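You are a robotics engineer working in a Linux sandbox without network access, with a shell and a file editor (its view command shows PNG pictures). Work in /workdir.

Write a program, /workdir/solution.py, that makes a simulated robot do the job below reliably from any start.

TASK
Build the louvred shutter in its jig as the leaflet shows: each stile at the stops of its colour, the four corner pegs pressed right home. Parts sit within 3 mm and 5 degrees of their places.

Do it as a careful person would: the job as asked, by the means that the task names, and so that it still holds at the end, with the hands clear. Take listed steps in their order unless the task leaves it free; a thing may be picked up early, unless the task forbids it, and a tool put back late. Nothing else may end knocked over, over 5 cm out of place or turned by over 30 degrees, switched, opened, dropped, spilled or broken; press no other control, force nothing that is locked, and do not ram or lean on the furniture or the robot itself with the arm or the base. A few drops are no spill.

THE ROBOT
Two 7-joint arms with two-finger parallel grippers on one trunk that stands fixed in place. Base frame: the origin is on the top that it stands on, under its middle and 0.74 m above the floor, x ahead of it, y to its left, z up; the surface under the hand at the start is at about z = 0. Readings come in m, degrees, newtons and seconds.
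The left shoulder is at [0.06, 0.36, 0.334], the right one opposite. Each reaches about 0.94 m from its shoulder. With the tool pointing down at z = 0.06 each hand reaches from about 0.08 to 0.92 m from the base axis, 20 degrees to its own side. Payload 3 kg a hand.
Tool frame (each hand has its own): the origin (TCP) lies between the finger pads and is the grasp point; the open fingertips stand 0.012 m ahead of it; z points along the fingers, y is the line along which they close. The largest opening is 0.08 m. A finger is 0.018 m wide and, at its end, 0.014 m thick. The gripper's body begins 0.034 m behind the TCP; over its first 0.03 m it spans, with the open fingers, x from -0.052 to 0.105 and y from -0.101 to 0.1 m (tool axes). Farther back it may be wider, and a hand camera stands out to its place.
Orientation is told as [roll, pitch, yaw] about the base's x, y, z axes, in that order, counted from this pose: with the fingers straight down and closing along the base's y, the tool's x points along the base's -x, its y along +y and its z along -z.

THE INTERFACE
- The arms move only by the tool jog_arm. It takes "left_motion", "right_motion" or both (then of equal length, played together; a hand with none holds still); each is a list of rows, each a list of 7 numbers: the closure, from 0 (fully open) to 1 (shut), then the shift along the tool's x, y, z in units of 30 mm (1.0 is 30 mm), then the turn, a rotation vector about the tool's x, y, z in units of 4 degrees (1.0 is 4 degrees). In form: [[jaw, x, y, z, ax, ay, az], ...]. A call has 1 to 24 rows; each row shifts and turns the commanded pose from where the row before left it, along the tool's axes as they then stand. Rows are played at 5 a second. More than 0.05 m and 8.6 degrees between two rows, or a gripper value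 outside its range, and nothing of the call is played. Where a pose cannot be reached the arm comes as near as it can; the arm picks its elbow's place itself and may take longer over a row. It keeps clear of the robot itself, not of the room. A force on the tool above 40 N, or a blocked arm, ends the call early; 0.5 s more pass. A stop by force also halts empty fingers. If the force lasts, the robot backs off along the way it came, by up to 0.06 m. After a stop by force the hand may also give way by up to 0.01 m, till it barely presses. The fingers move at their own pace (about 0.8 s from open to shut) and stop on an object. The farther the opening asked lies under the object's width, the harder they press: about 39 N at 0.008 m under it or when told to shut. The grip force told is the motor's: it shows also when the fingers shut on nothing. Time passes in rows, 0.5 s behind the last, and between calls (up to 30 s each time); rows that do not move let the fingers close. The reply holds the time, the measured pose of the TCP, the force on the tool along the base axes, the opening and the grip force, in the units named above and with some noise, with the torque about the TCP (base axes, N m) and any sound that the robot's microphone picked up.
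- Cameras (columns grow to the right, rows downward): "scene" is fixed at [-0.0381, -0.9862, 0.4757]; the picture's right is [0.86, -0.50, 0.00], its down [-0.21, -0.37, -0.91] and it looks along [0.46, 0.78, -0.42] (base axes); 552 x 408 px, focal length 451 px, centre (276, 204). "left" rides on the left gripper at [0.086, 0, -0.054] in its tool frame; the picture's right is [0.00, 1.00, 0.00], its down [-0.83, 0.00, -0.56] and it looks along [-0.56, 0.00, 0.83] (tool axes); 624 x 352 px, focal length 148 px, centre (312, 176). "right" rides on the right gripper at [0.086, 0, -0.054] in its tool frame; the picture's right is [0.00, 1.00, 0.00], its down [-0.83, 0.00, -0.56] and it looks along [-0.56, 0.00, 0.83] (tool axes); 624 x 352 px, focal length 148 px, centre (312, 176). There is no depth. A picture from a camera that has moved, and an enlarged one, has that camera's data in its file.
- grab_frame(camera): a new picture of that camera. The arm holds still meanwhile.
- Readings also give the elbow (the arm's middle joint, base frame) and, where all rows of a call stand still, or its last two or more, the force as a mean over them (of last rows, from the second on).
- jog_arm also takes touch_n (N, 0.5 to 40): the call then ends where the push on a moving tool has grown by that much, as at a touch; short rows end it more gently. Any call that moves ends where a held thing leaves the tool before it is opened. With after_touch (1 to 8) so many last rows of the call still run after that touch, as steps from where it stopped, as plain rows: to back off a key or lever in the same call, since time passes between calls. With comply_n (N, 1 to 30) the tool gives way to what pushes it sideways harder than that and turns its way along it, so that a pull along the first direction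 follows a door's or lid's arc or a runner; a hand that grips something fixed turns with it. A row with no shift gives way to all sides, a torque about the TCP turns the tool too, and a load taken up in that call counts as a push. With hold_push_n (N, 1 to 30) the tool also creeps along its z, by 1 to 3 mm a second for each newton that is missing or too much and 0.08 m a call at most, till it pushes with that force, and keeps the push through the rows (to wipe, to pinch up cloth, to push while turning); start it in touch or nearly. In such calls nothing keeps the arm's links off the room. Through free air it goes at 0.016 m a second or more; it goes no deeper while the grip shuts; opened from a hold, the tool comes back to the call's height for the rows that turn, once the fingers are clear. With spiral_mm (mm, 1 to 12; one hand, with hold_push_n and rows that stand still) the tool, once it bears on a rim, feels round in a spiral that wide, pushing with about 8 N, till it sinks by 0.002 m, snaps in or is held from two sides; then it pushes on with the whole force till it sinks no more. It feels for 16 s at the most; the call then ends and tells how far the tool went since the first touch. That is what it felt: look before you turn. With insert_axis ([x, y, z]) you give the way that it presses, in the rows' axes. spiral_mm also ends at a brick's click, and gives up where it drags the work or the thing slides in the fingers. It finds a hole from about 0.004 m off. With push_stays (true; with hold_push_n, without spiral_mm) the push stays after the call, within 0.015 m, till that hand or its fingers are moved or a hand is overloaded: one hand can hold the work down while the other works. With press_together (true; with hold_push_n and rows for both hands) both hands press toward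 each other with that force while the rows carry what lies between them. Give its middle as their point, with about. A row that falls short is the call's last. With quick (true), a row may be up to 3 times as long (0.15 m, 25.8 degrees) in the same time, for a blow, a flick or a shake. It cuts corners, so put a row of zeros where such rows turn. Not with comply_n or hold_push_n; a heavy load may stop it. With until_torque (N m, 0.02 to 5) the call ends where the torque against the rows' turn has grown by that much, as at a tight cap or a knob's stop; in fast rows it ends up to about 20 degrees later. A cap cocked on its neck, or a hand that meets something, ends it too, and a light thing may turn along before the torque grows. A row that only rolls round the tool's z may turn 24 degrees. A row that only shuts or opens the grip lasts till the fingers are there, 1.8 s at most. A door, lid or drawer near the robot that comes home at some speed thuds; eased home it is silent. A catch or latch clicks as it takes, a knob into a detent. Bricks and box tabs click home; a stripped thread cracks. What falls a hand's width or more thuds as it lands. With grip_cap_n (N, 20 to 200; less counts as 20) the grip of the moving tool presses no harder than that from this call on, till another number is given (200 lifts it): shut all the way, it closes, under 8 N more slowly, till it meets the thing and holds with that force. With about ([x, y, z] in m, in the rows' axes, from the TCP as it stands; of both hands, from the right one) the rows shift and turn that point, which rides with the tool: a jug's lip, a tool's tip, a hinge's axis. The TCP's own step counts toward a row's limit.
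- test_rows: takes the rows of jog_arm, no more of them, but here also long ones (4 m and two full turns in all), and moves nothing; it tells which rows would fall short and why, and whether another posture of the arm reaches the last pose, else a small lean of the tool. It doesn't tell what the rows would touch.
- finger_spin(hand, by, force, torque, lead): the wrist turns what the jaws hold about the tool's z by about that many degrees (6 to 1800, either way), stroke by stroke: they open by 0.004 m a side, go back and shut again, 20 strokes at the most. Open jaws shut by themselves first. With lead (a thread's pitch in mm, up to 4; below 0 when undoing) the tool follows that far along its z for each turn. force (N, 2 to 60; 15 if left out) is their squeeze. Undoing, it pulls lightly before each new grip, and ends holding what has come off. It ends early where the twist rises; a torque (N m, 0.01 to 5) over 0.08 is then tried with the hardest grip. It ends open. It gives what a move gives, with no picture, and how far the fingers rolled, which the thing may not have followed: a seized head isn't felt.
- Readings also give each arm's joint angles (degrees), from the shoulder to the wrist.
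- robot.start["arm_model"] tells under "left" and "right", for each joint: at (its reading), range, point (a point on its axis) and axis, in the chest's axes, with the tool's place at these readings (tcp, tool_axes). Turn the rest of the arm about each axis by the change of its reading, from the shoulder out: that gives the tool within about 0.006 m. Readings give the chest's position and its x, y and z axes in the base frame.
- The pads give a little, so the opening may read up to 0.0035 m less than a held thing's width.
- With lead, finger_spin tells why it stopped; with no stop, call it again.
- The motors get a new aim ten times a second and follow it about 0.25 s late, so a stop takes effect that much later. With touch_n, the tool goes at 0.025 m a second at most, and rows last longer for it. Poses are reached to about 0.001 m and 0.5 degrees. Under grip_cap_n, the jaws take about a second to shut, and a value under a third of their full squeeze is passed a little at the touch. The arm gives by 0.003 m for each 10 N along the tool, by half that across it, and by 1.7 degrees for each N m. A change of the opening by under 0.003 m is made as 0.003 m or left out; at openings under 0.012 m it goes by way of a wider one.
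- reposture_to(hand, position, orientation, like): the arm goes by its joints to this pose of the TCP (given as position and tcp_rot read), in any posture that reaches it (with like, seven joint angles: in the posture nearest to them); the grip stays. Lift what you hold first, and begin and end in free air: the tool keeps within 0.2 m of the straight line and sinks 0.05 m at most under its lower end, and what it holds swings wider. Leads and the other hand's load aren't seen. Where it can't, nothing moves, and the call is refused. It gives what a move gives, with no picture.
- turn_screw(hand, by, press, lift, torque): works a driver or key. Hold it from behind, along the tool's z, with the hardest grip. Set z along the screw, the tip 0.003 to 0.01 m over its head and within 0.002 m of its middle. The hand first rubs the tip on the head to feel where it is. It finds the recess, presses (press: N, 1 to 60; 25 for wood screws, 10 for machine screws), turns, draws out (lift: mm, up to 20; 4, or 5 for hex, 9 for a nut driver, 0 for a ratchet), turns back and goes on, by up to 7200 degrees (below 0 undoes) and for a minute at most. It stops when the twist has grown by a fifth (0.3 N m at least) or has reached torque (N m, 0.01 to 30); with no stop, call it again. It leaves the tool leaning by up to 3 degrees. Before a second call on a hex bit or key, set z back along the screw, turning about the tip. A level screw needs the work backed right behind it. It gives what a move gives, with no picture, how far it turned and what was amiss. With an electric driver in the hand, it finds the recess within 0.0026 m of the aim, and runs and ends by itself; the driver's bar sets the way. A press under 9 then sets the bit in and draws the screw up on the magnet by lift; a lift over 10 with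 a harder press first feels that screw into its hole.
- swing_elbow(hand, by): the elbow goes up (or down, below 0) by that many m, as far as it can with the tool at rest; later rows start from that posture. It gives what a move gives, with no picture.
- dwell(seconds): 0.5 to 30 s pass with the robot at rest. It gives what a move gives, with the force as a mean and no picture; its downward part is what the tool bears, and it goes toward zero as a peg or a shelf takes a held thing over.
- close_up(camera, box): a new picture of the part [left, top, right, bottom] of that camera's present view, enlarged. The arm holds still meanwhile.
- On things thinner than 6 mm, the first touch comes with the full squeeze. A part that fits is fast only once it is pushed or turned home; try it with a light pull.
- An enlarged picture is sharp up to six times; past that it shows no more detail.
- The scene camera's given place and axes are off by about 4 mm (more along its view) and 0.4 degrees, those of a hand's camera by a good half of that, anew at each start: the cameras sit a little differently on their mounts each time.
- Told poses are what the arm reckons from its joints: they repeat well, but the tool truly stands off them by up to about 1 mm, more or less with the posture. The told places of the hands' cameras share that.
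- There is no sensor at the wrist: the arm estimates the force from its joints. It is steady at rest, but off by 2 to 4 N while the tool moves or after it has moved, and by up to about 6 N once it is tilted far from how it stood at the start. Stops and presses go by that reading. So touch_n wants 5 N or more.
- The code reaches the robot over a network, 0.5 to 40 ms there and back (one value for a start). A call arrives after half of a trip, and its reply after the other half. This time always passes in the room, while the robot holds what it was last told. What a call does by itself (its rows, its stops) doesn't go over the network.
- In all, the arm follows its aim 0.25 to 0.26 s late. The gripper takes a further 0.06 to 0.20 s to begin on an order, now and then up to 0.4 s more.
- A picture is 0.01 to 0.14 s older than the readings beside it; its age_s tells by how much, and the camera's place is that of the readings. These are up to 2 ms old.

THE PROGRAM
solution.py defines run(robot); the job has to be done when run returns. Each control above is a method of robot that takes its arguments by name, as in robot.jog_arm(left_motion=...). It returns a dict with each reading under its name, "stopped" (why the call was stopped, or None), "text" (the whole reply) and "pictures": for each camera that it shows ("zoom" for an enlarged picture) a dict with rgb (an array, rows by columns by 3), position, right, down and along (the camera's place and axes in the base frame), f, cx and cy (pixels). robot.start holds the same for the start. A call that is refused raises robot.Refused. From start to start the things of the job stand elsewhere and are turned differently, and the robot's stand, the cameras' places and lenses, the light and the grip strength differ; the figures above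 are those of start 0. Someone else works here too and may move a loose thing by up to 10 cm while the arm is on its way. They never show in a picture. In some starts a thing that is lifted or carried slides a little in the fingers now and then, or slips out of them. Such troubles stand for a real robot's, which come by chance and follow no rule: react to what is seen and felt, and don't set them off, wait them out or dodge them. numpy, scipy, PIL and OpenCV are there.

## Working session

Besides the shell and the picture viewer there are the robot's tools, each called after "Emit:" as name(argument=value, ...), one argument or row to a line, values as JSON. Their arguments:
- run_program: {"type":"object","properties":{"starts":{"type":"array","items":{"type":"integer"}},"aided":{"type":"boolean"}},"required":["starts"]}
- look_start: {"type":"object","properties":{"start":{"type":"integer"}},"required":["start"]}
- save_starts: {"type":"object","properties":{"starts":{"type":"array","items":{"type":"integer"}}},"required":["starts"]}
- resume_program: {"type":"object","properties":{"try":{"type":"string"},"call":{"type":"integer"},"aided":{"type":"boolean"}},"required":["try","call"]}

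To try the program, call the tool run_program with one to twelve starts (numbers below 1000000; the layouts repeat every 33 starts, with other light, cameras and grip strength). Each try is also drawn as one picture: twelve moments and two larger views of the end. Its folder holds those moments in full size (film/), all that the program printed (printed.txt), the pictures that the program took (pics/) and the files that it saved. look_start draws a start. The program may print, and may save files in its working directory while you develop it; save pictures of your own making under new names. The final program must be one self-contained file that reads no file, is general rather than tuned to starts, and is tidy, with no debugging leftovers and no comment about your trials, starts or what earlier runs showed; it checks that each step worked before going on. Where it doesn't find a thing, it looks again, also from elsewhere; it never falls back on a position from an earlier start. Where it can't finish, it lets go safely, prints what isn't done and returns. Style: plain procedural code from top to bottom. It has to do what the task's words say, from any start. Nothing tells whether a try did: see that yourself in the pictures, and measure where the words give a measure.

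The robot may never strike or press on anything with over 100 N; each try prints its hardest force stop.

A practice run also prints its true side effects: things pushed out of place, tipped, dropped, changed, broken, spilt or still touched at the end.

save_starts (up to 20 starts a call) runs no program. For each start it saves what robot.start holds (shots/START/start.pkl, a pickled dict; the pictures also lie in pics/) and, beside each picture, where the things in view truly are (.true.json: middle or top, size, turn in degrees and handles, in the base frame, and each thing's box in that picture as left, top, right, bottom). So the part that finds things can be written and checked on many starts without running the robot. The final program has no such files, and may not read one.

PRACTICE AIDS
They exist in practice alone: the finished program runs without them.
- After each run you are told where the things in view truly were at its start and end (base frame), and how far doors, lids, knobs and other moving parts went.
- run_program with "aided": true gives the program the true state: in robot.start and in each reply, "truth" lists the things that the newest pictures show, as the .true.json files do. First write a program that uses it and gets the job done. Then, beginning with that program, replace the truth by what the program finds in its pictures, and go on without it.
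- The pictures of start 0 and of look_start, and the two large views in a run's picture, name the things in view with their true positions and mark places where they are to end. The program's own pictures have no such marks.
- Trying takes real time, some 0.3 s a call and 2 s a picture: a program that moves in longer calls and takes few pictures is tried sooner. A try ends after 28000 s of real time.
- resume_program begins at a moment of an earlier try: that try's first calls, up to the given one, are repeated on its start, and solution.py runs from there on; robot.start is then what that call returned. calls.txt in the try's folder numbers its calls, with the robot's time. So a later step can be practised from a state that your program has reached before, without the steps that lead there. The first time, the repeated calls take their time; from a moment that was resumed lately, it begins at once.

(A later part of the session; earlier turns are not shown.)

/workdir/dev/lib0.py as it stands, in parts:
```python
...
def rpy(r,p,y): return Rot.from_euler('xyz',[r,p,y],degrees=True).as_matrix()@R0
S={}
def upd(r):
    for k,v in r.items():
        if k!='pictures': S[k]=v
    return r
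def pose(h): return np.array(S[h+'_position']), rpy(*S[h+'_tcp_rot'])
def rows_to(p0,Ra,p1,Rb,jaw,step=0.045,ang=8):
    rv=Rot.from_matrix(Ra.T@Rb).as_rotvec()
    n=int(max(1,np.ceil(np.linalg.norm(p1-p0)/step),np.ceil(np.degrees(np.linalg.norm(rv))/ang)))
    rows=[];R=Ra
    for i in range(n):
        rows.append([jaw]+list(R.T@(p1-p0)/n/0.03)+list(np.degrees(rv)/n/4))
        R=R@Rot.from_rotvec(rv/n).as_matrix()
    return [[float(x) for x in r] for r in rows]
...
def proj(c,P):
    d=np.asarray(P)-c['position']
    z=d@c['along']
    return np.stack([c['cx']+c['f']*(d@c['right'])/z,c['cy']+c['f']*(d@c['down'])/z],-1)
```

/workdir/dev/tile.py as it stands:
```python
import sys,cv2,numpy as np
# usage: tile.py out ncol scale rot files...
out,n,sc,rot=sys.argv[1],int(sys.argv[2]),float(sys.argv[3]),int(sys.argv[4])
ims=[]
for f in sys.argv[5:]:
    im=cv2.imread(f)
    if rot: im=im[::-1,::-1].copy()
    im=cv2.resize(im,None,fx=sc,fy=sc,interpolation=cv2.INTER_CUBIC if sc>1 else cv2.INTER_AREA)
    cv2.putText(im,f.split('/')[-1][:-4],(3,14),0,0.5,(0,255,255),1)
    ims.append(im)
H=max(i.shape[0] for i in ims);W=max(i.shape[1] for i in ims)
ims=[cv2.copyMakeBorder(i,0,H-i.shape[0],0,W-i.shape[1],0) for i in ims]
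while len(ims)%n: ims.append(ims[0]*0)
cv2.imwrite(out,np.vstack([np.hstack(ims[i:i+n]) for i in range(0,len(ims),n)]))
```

View /workdir/v/a.png

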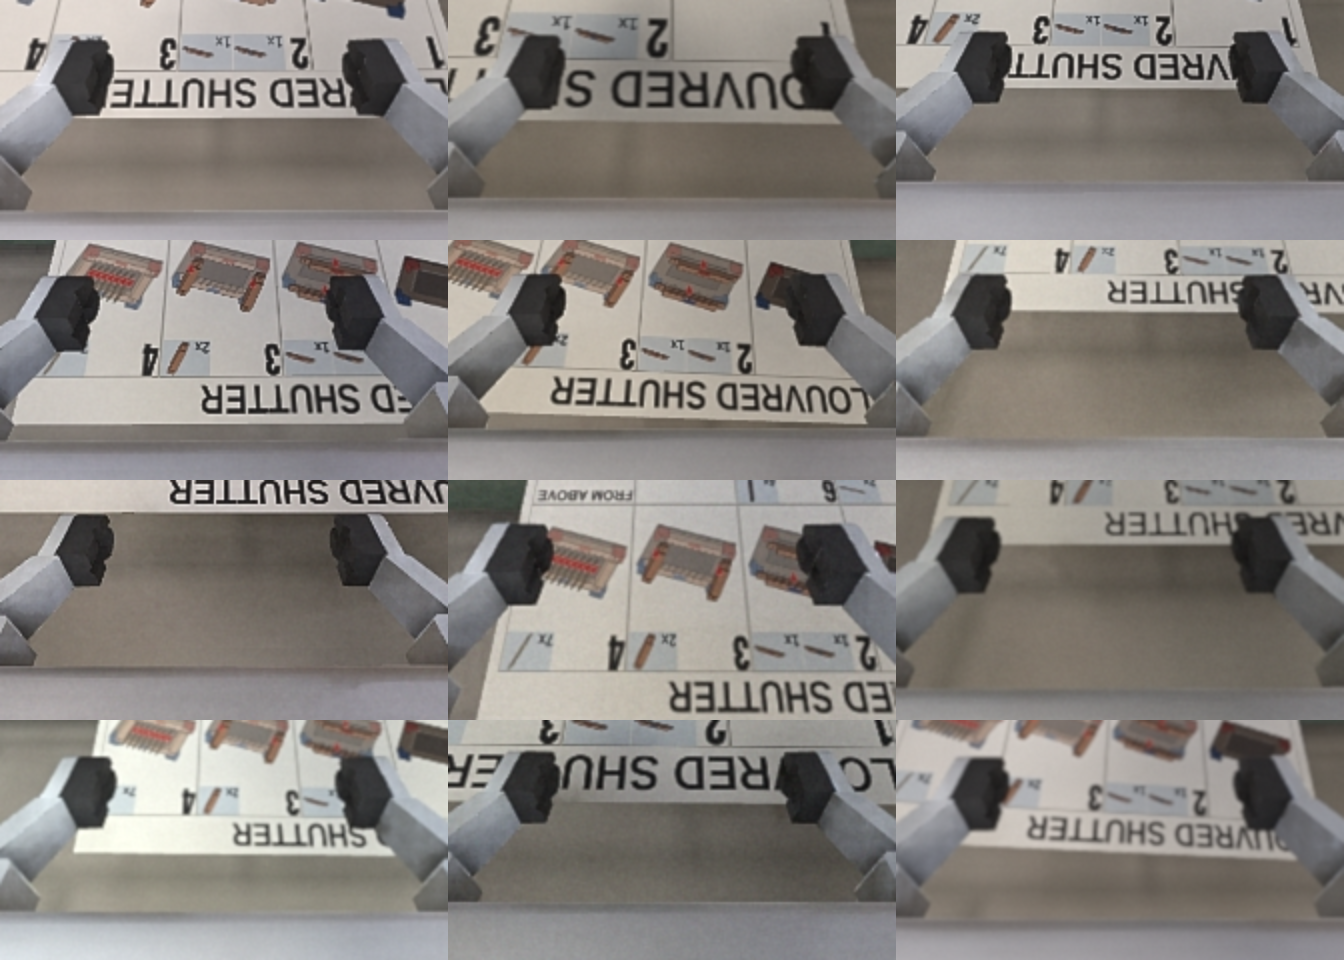

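Emit:
run_program(
  starts=[0],
)

```text
start 0: the program ran to its end; ended at 41 s after 56 calls; force stops 0; side effects: none; picture: runs/005_start0/film.png
truly, at the start (base frame, m): front shutter stile middle [0.34, 0.339, 0.018], turned 2.0 degrees; cover strip middle [0.372, 0.414, 0.005], turned -3.0 degrees; shutter rail middle [0.575, -0.397, 0.023], turned 51.0 degrees; back shutter stile middle [0.318, 0.262, 0.018], turned 0.0 degrees; cover strip middle [0.403, 0.502, 0.005], turned 5.0 degrees; shutter rail middle [0.251, -0.56, 0.023], turned 94.0 degrees; louvre slat middle [0.29, -0.213, 0.023], turned -90.0 degrees; louvre slat middle [0.29, -0.247, 0.023], turned -90.0 degrees; louvre slat middle [0.29, -0.281, 0.023], turned -90.0 degrees; louvre slat middle [0.29, -0.315, 0.023], turned -90.0 degrees; louvre slat middle [0.29, -0.349, 0.023], turned -90.0 degrees; louvre slat middle [0.29, -0.383, 0.023], turned -90.0 degrees; louvre slat middle [0.29, -0.417, 0.023], turned -90.0 degrees; corner peg middle [0.267, -0.485, 0.034], turned -90.0 degrees; corner peg middle [0.309, -0.485, 0.034], turned -90.0 degrees; corner peg middle [0.351, -0.485, 0.034], turned -90.0 degrees
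truly, at the end (base frame, m): front shutter stile middle [0.34, 0.339, 0.018], turned 2.0 degrees; cover strip middle [0.372, 0.414, 0.005], turned -3.0 degrees; shutter rail middle [0.575, -0.397, 0.023], turned 51.0 degrees; back shutter stile middle [0.318, 0.262, 0.018], turned 0.0 degrees; cover strip middle [0.403, 0.502, 0.005], turned 5.0 degrees; shutter rail middle [0.251, -0.56, 0.023], turned 94.0 degrees; louvre slat middle [0.29, -0.213, 0.023], turned -90.0 degrees; louvre slat middle [0.29, -0.247, 0.023], turned -90.0 degrees; louvre slat middle [0.29, -0.281, 0.023], turned -90.0 degrees; louvre slat middle [0.29, -0.315, 0.023], turned -90.0 degrees; louvre slat middle [0.29, -0.349, 0.023], turned -90.0 degrees; louvre slat middle [0.29, -0.383, 0.023], turned -90.0 degrees; louvre slat middle [0.29, -0.417, 0.023], turned -90.0 degrees; corner peg middle [0.267, -0.485, 0.034], turned -90.0 degrees; corner peg middle [0.309, -0.485, 0.034], turned -90.0 degrees; corner peg middle [0.351, -0.485, 0.034], turned -90.0 degrees
[0.359, 0.2996, 0.1569] [0.0, 33.7, -0.1] [-0.8, -2.9, -1.1] | [0.359, 0.2996, 0.1569] [0.0, 33.7, -0.1] [-0.8, -2.8, -1.1] | [0.359, 0.2996, 0.1569] [0.0, 33.7, -0.1] [-0.7, -2.8, -1.1] | 
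[0.3209, 0.1688, 0.1608] [0.3, -9.8, 90.0] [-0.1, 0.1, -0.6] | [0.3209, 0.1688, 0.1608] [0.3, -9.8, 90.0] [-0.2, 0.1, -0.7] | [0.3209, 0.1688, 0.1608] [0.3, -9.8, 90.0] [-0.1, 0.1, -0.8] | 
[0.3266, 0.3603, 0.2307] [0.0, 19.9, 0.1] [1.4, -2.6, -1.1] | [0.3266, 0.3603, 0.2307] [0.0, 19.9, 0.1] [1.4, -2.5, -1.0] | [0.3266, 0.3603, 0.2307] [0.0, 19.9, 0.1] [1.3, -2.5, -1.1] | 
[0.34, 0.4077, 0.1134] [0.0, -14.6, -89.8] [0.1, 0.8, 1.8] | [0.34, 0.4077, 0.1134] [0.0, -14.6, -89.8] [0.2, 0.9, 1.7] | [0.34, 0.4077, 0.1134] [0.0, -14.6, -89.8] [0.3, 0.9, 1.7] | 
STOP stopped in row 6 (right hand): the arm was blocked (upper arm on the robot's body); the commanded pose is now the measured one
[0.278, -0.4245, 0.1708] [-0.2, 7.3, -0.5] [-1.9, 0.3, 1.3] | [0.278, -0.4245, 0.1708] [-0.2, 7.3, -0.5] [-2.0, 0.3, 1.4] | [0.278, -0.4245, 0.1708] [-0.2, 7.3, -0.5] [-1.9, 0.2, 1.3] | 
[0.3039, -0.5071, 0.1572] [0.2, 0.0, 80.1] [-0.3, 1.1, -0.2] | [0.304, -0.5071, 0.1571] [0.2, 0.0, 80.1] [-0.3, 1.1, -0.2] | [0.304, -0.5071, 0.1571] [0.2, 0.0, 80.1] [-0.3, 1.0, -0.1] | 
[0.3492, -0.4507, 0.1382] [-0.1, 33.7, 0.0] [-2.9, 1.1, 1.6] | [0.3492, -0.4508, 0.1382] [-0.1, 33.7, 0.0] [-2.8, 1.1, 1.6] | [0.3492, -0.4508, 0.1382] [-0.1, 33.7, 0.0] [-2.8, 1.1, 1.6] |
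```

```bash
cd /workdir; P=runs/005_start0/pics; ls $P/*zoom.png | xargs -n1 basename | tr '\n' ' '; F=($P/*zoom.png); python3 dev/tile.py v/a.png 3 1 1 ${F[@]:0:15};  python3 dev/tile.py v/b.png 3 1 1 ${F[@]:15:15}
```

```text
006_zoom.png 007_zoom.png 008_zoom.png 009_zoom.png 010_zoom.png 011_zoom.png 012_zoom.png 018_zoom.png 019_zoom.png 020_zoom.png 021_zoom.png 032_zoom.png 033_zoom.png 034_zoom.png 035_zoom.png 041_zoom.png 042_zoom.png 043_zoom.png 044_zoom.png 050_zoom.png 051_zoom.png 052_zoom.png 053_zoom.png 054_zoom.png 060_zoom.png 061_zoom.png 062_zoom.png 063_zoom.png 
```

View /workdir/v/a.png

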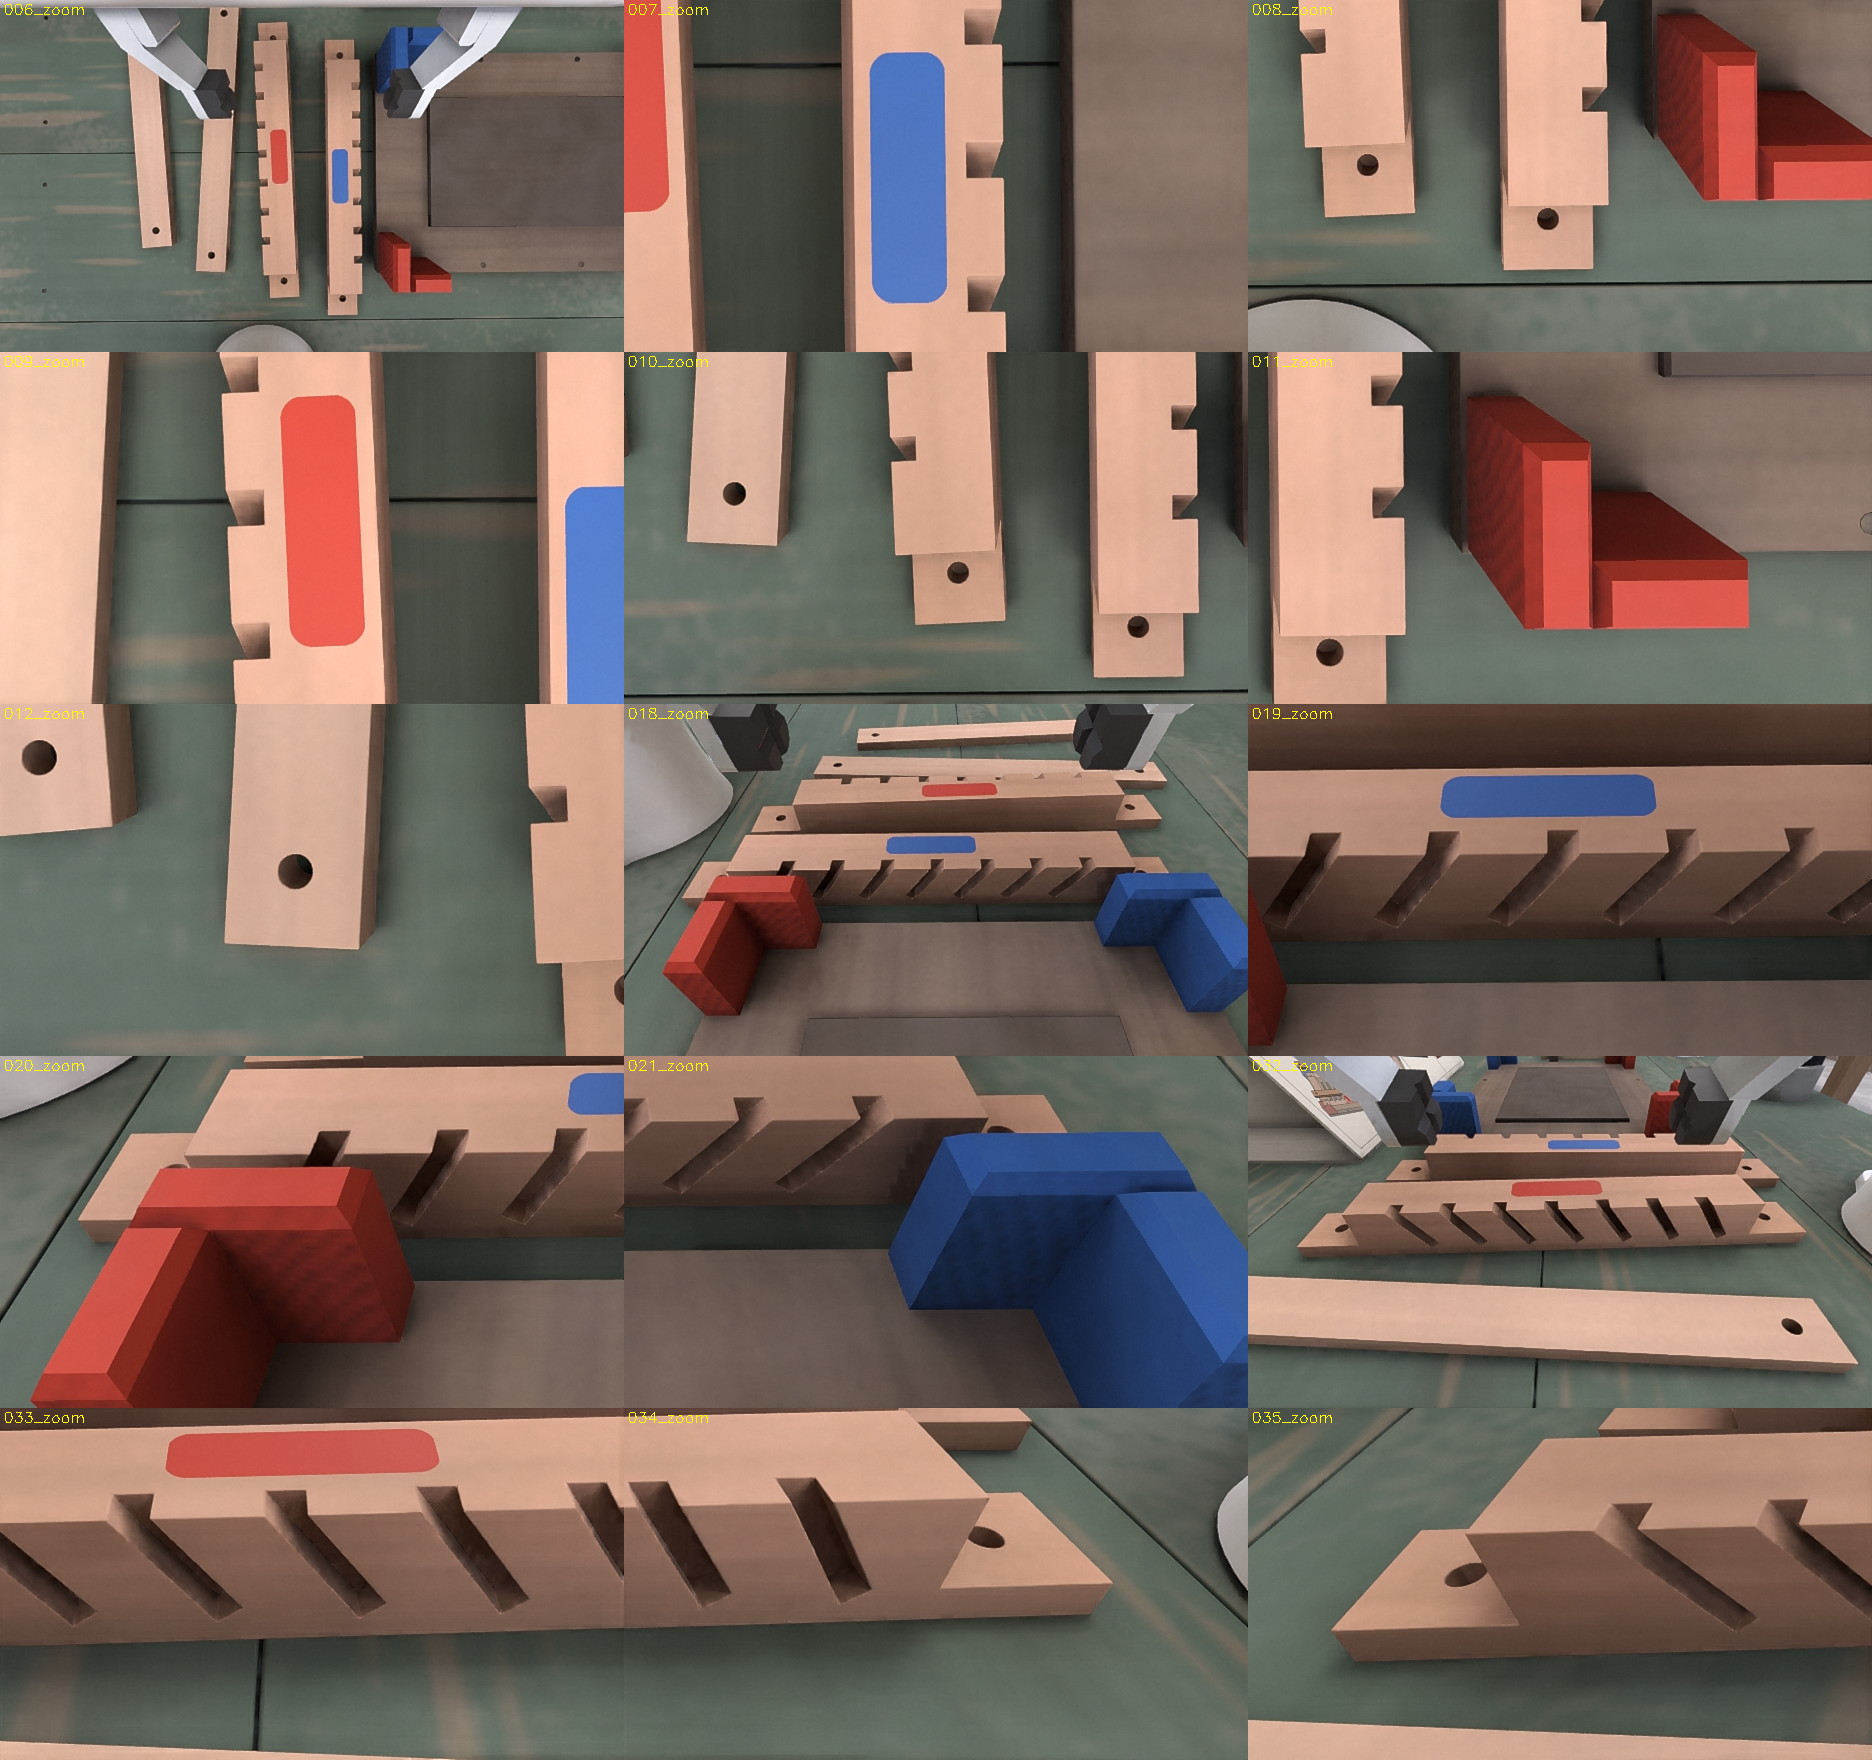

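View /workdir/v/b.png

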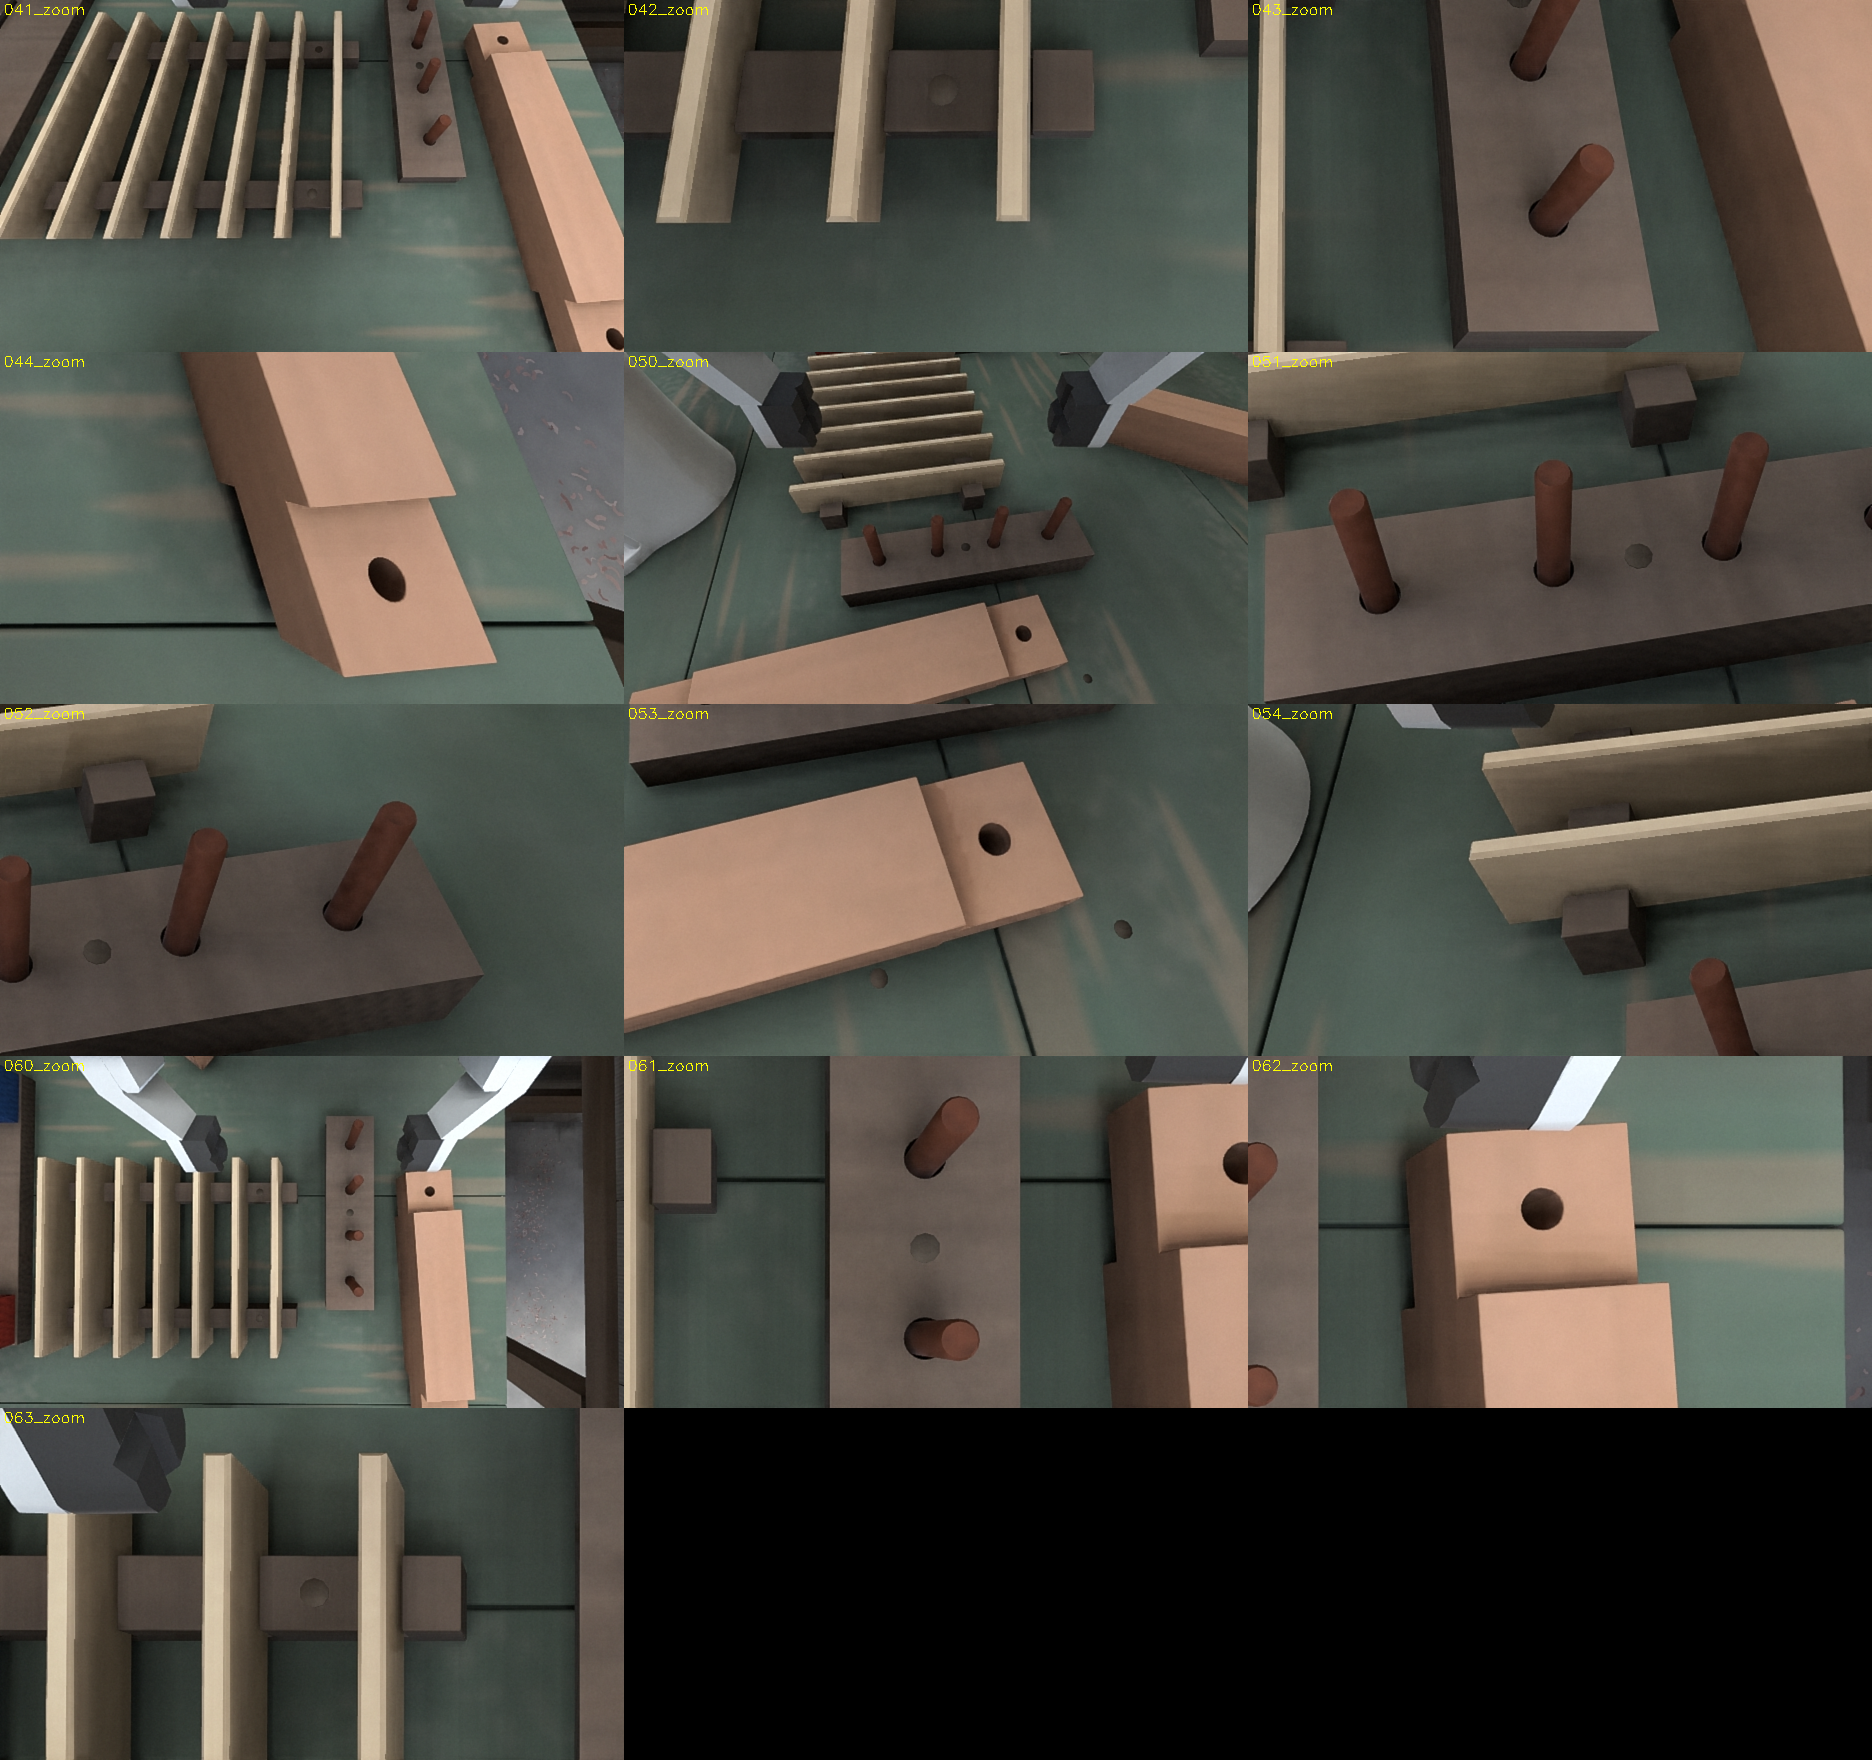

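```bash
cd /workdir; cat dev/lib0.py > solution.py; cat >> solution.py <<'E'
CAMP=np.array([0.085,0,-0.0545]); CAMA=np.array([-0.5628,0,0.8266])
LOG=[]
CMD={}
def mv(robot,h,p,R,jaw=0,step=0.03,ang=6):
    p0,Ra=CMD[h]
    rows=rows_to(p0,Ra,np.array(p,float),R,jaw,step,ang)
    for i in range(0,len(rows),24):
        r=upd(robot.jog_arm(**{h+'_motion':rows[i:i+24]}))
        if r['stopped']: print('STOP',r['stopped']);CMD[h]=pose(h);return
    CMD[h]=(np.array(p,float),R)
    a=pose(h)
    r=upd(robot.dwell(seconds=0.5)); b=pose(h)
    for q in (a,b): print(np.round((q[0]-p)*1000,1),np.round(Rot.from_matrix(q[1]@R.T).as_rotvec(degrees=True),2),end=' ')
    print(r[h+'_joint angles'])
def zoom(robot,h,P,k,tag):
    p,R=pose(h)
    c=dict(position=p+R@CAMP,right=R[:,1],along=R@CAMA,down=R@np.array([-0.8266,0,-0.5628]),f=148.4,cx=312,cy=176)
    u,v=proj(c,P); w,hh=312/k,176/k
    u=min(max(u,w),624-w);v=min(max(v,hh),352-hh)
    r=robot.close_up(camera=h,box=[float(u-w),float(v-hh),float(u+w),float(v+hh)])
    z=dict(r['pictures']['zoom']); z.update(hand=h,tag=tag,tool=(p,R),opening=S[h+'_opening']); LOG.append(z)
def view(robot,h,P,dist,R):
    mv(robot,h,np.array(P)-R@CAMA*dist-R@CAMP,R)
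def run(robot):
    upd(robot.start)
    for h in ['left','right']: CMD[h]=pose(h)
    J=np.array([0.335,0.03,0.01])
    mv(robot,'left',CMD['left'][0]*[1,1,0]+[-0.03,0,0.34],rpy(0,0,0))
    for h,sg in [('left',-1),('right',1)]:
        for i,(d,r,p,y) in enumerate([(0.38,0,34,0),(0.27,0,15,10),(0.27,0,34,50),(0.26,0,0,90),(0.27,0,30,130),(0.26,0,0,180),(0.3,0,25,90)]):
            view(robot,h,J,d,rpy(r,p,sg*y))
            zoom(robot,h,J,1.3 if i else 2,f'jig{i}')
            for a in (-1,1):
                for b in (-1,1): zoom(robot,h,J+[a*0.1,b*0.15,0.02],4,f'jig{i}')
        Y=-sg*0.4
        view(robot,h,[0.34,Y,0],0.4,rpy(0,34,0))
        zoom(robot,h,[0.34,Y,0],1,'survey');zoom(robot,h,[0.34,Y,0],1.7,'survey')
        view(robot,h,[0.54,Y,0],0.4,rpy(0,20,0))
        zoom(robot,h,[0.54,Y,0],1,'survey');zoom(robot,h,[0.54,Y,0],1.7,'survey')
        for i,(d,p,y) in enumerate([(0.25,34,0),(0.25,5,70),(0.25,5,-70)]):
            P=np.array([0.37,-sg*0.33-(0.07 if sg>0 else 0),0.02])
            view(robot,h,P,d,rpy(0,p,y))
            zoom(robot,h,P,1.5,f'parts{i}')
            for dx in (-0.16,-0.04,0.1):
                for dy in ((-0.02,) if sg<0 else (-0.12,0.05)): zoom(robot,h,P+[dx,dy,0],3.5,f'parts{i}')
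        mv(robot,h,[0.45,-sg*0.45,0.3],rpy(0,20,0))
        p,R=pose(h); zoom(robot,h,p+R@[0,0.045,0],6,'finger');zoom(robot,h,p,2,'finger')
        mv(robot,h,[0.45,-sg*0.45,0.3],rpy(0,20,0),jaw=1); upd(robot.dwell(seconds=1))
        zoom(robot,h,p,6,'finger');zoom(robot,h,p,2,'finger')
    pickle.dump(LOG,open('log.pkl','wb'))
E
```

```text
(no output)
```

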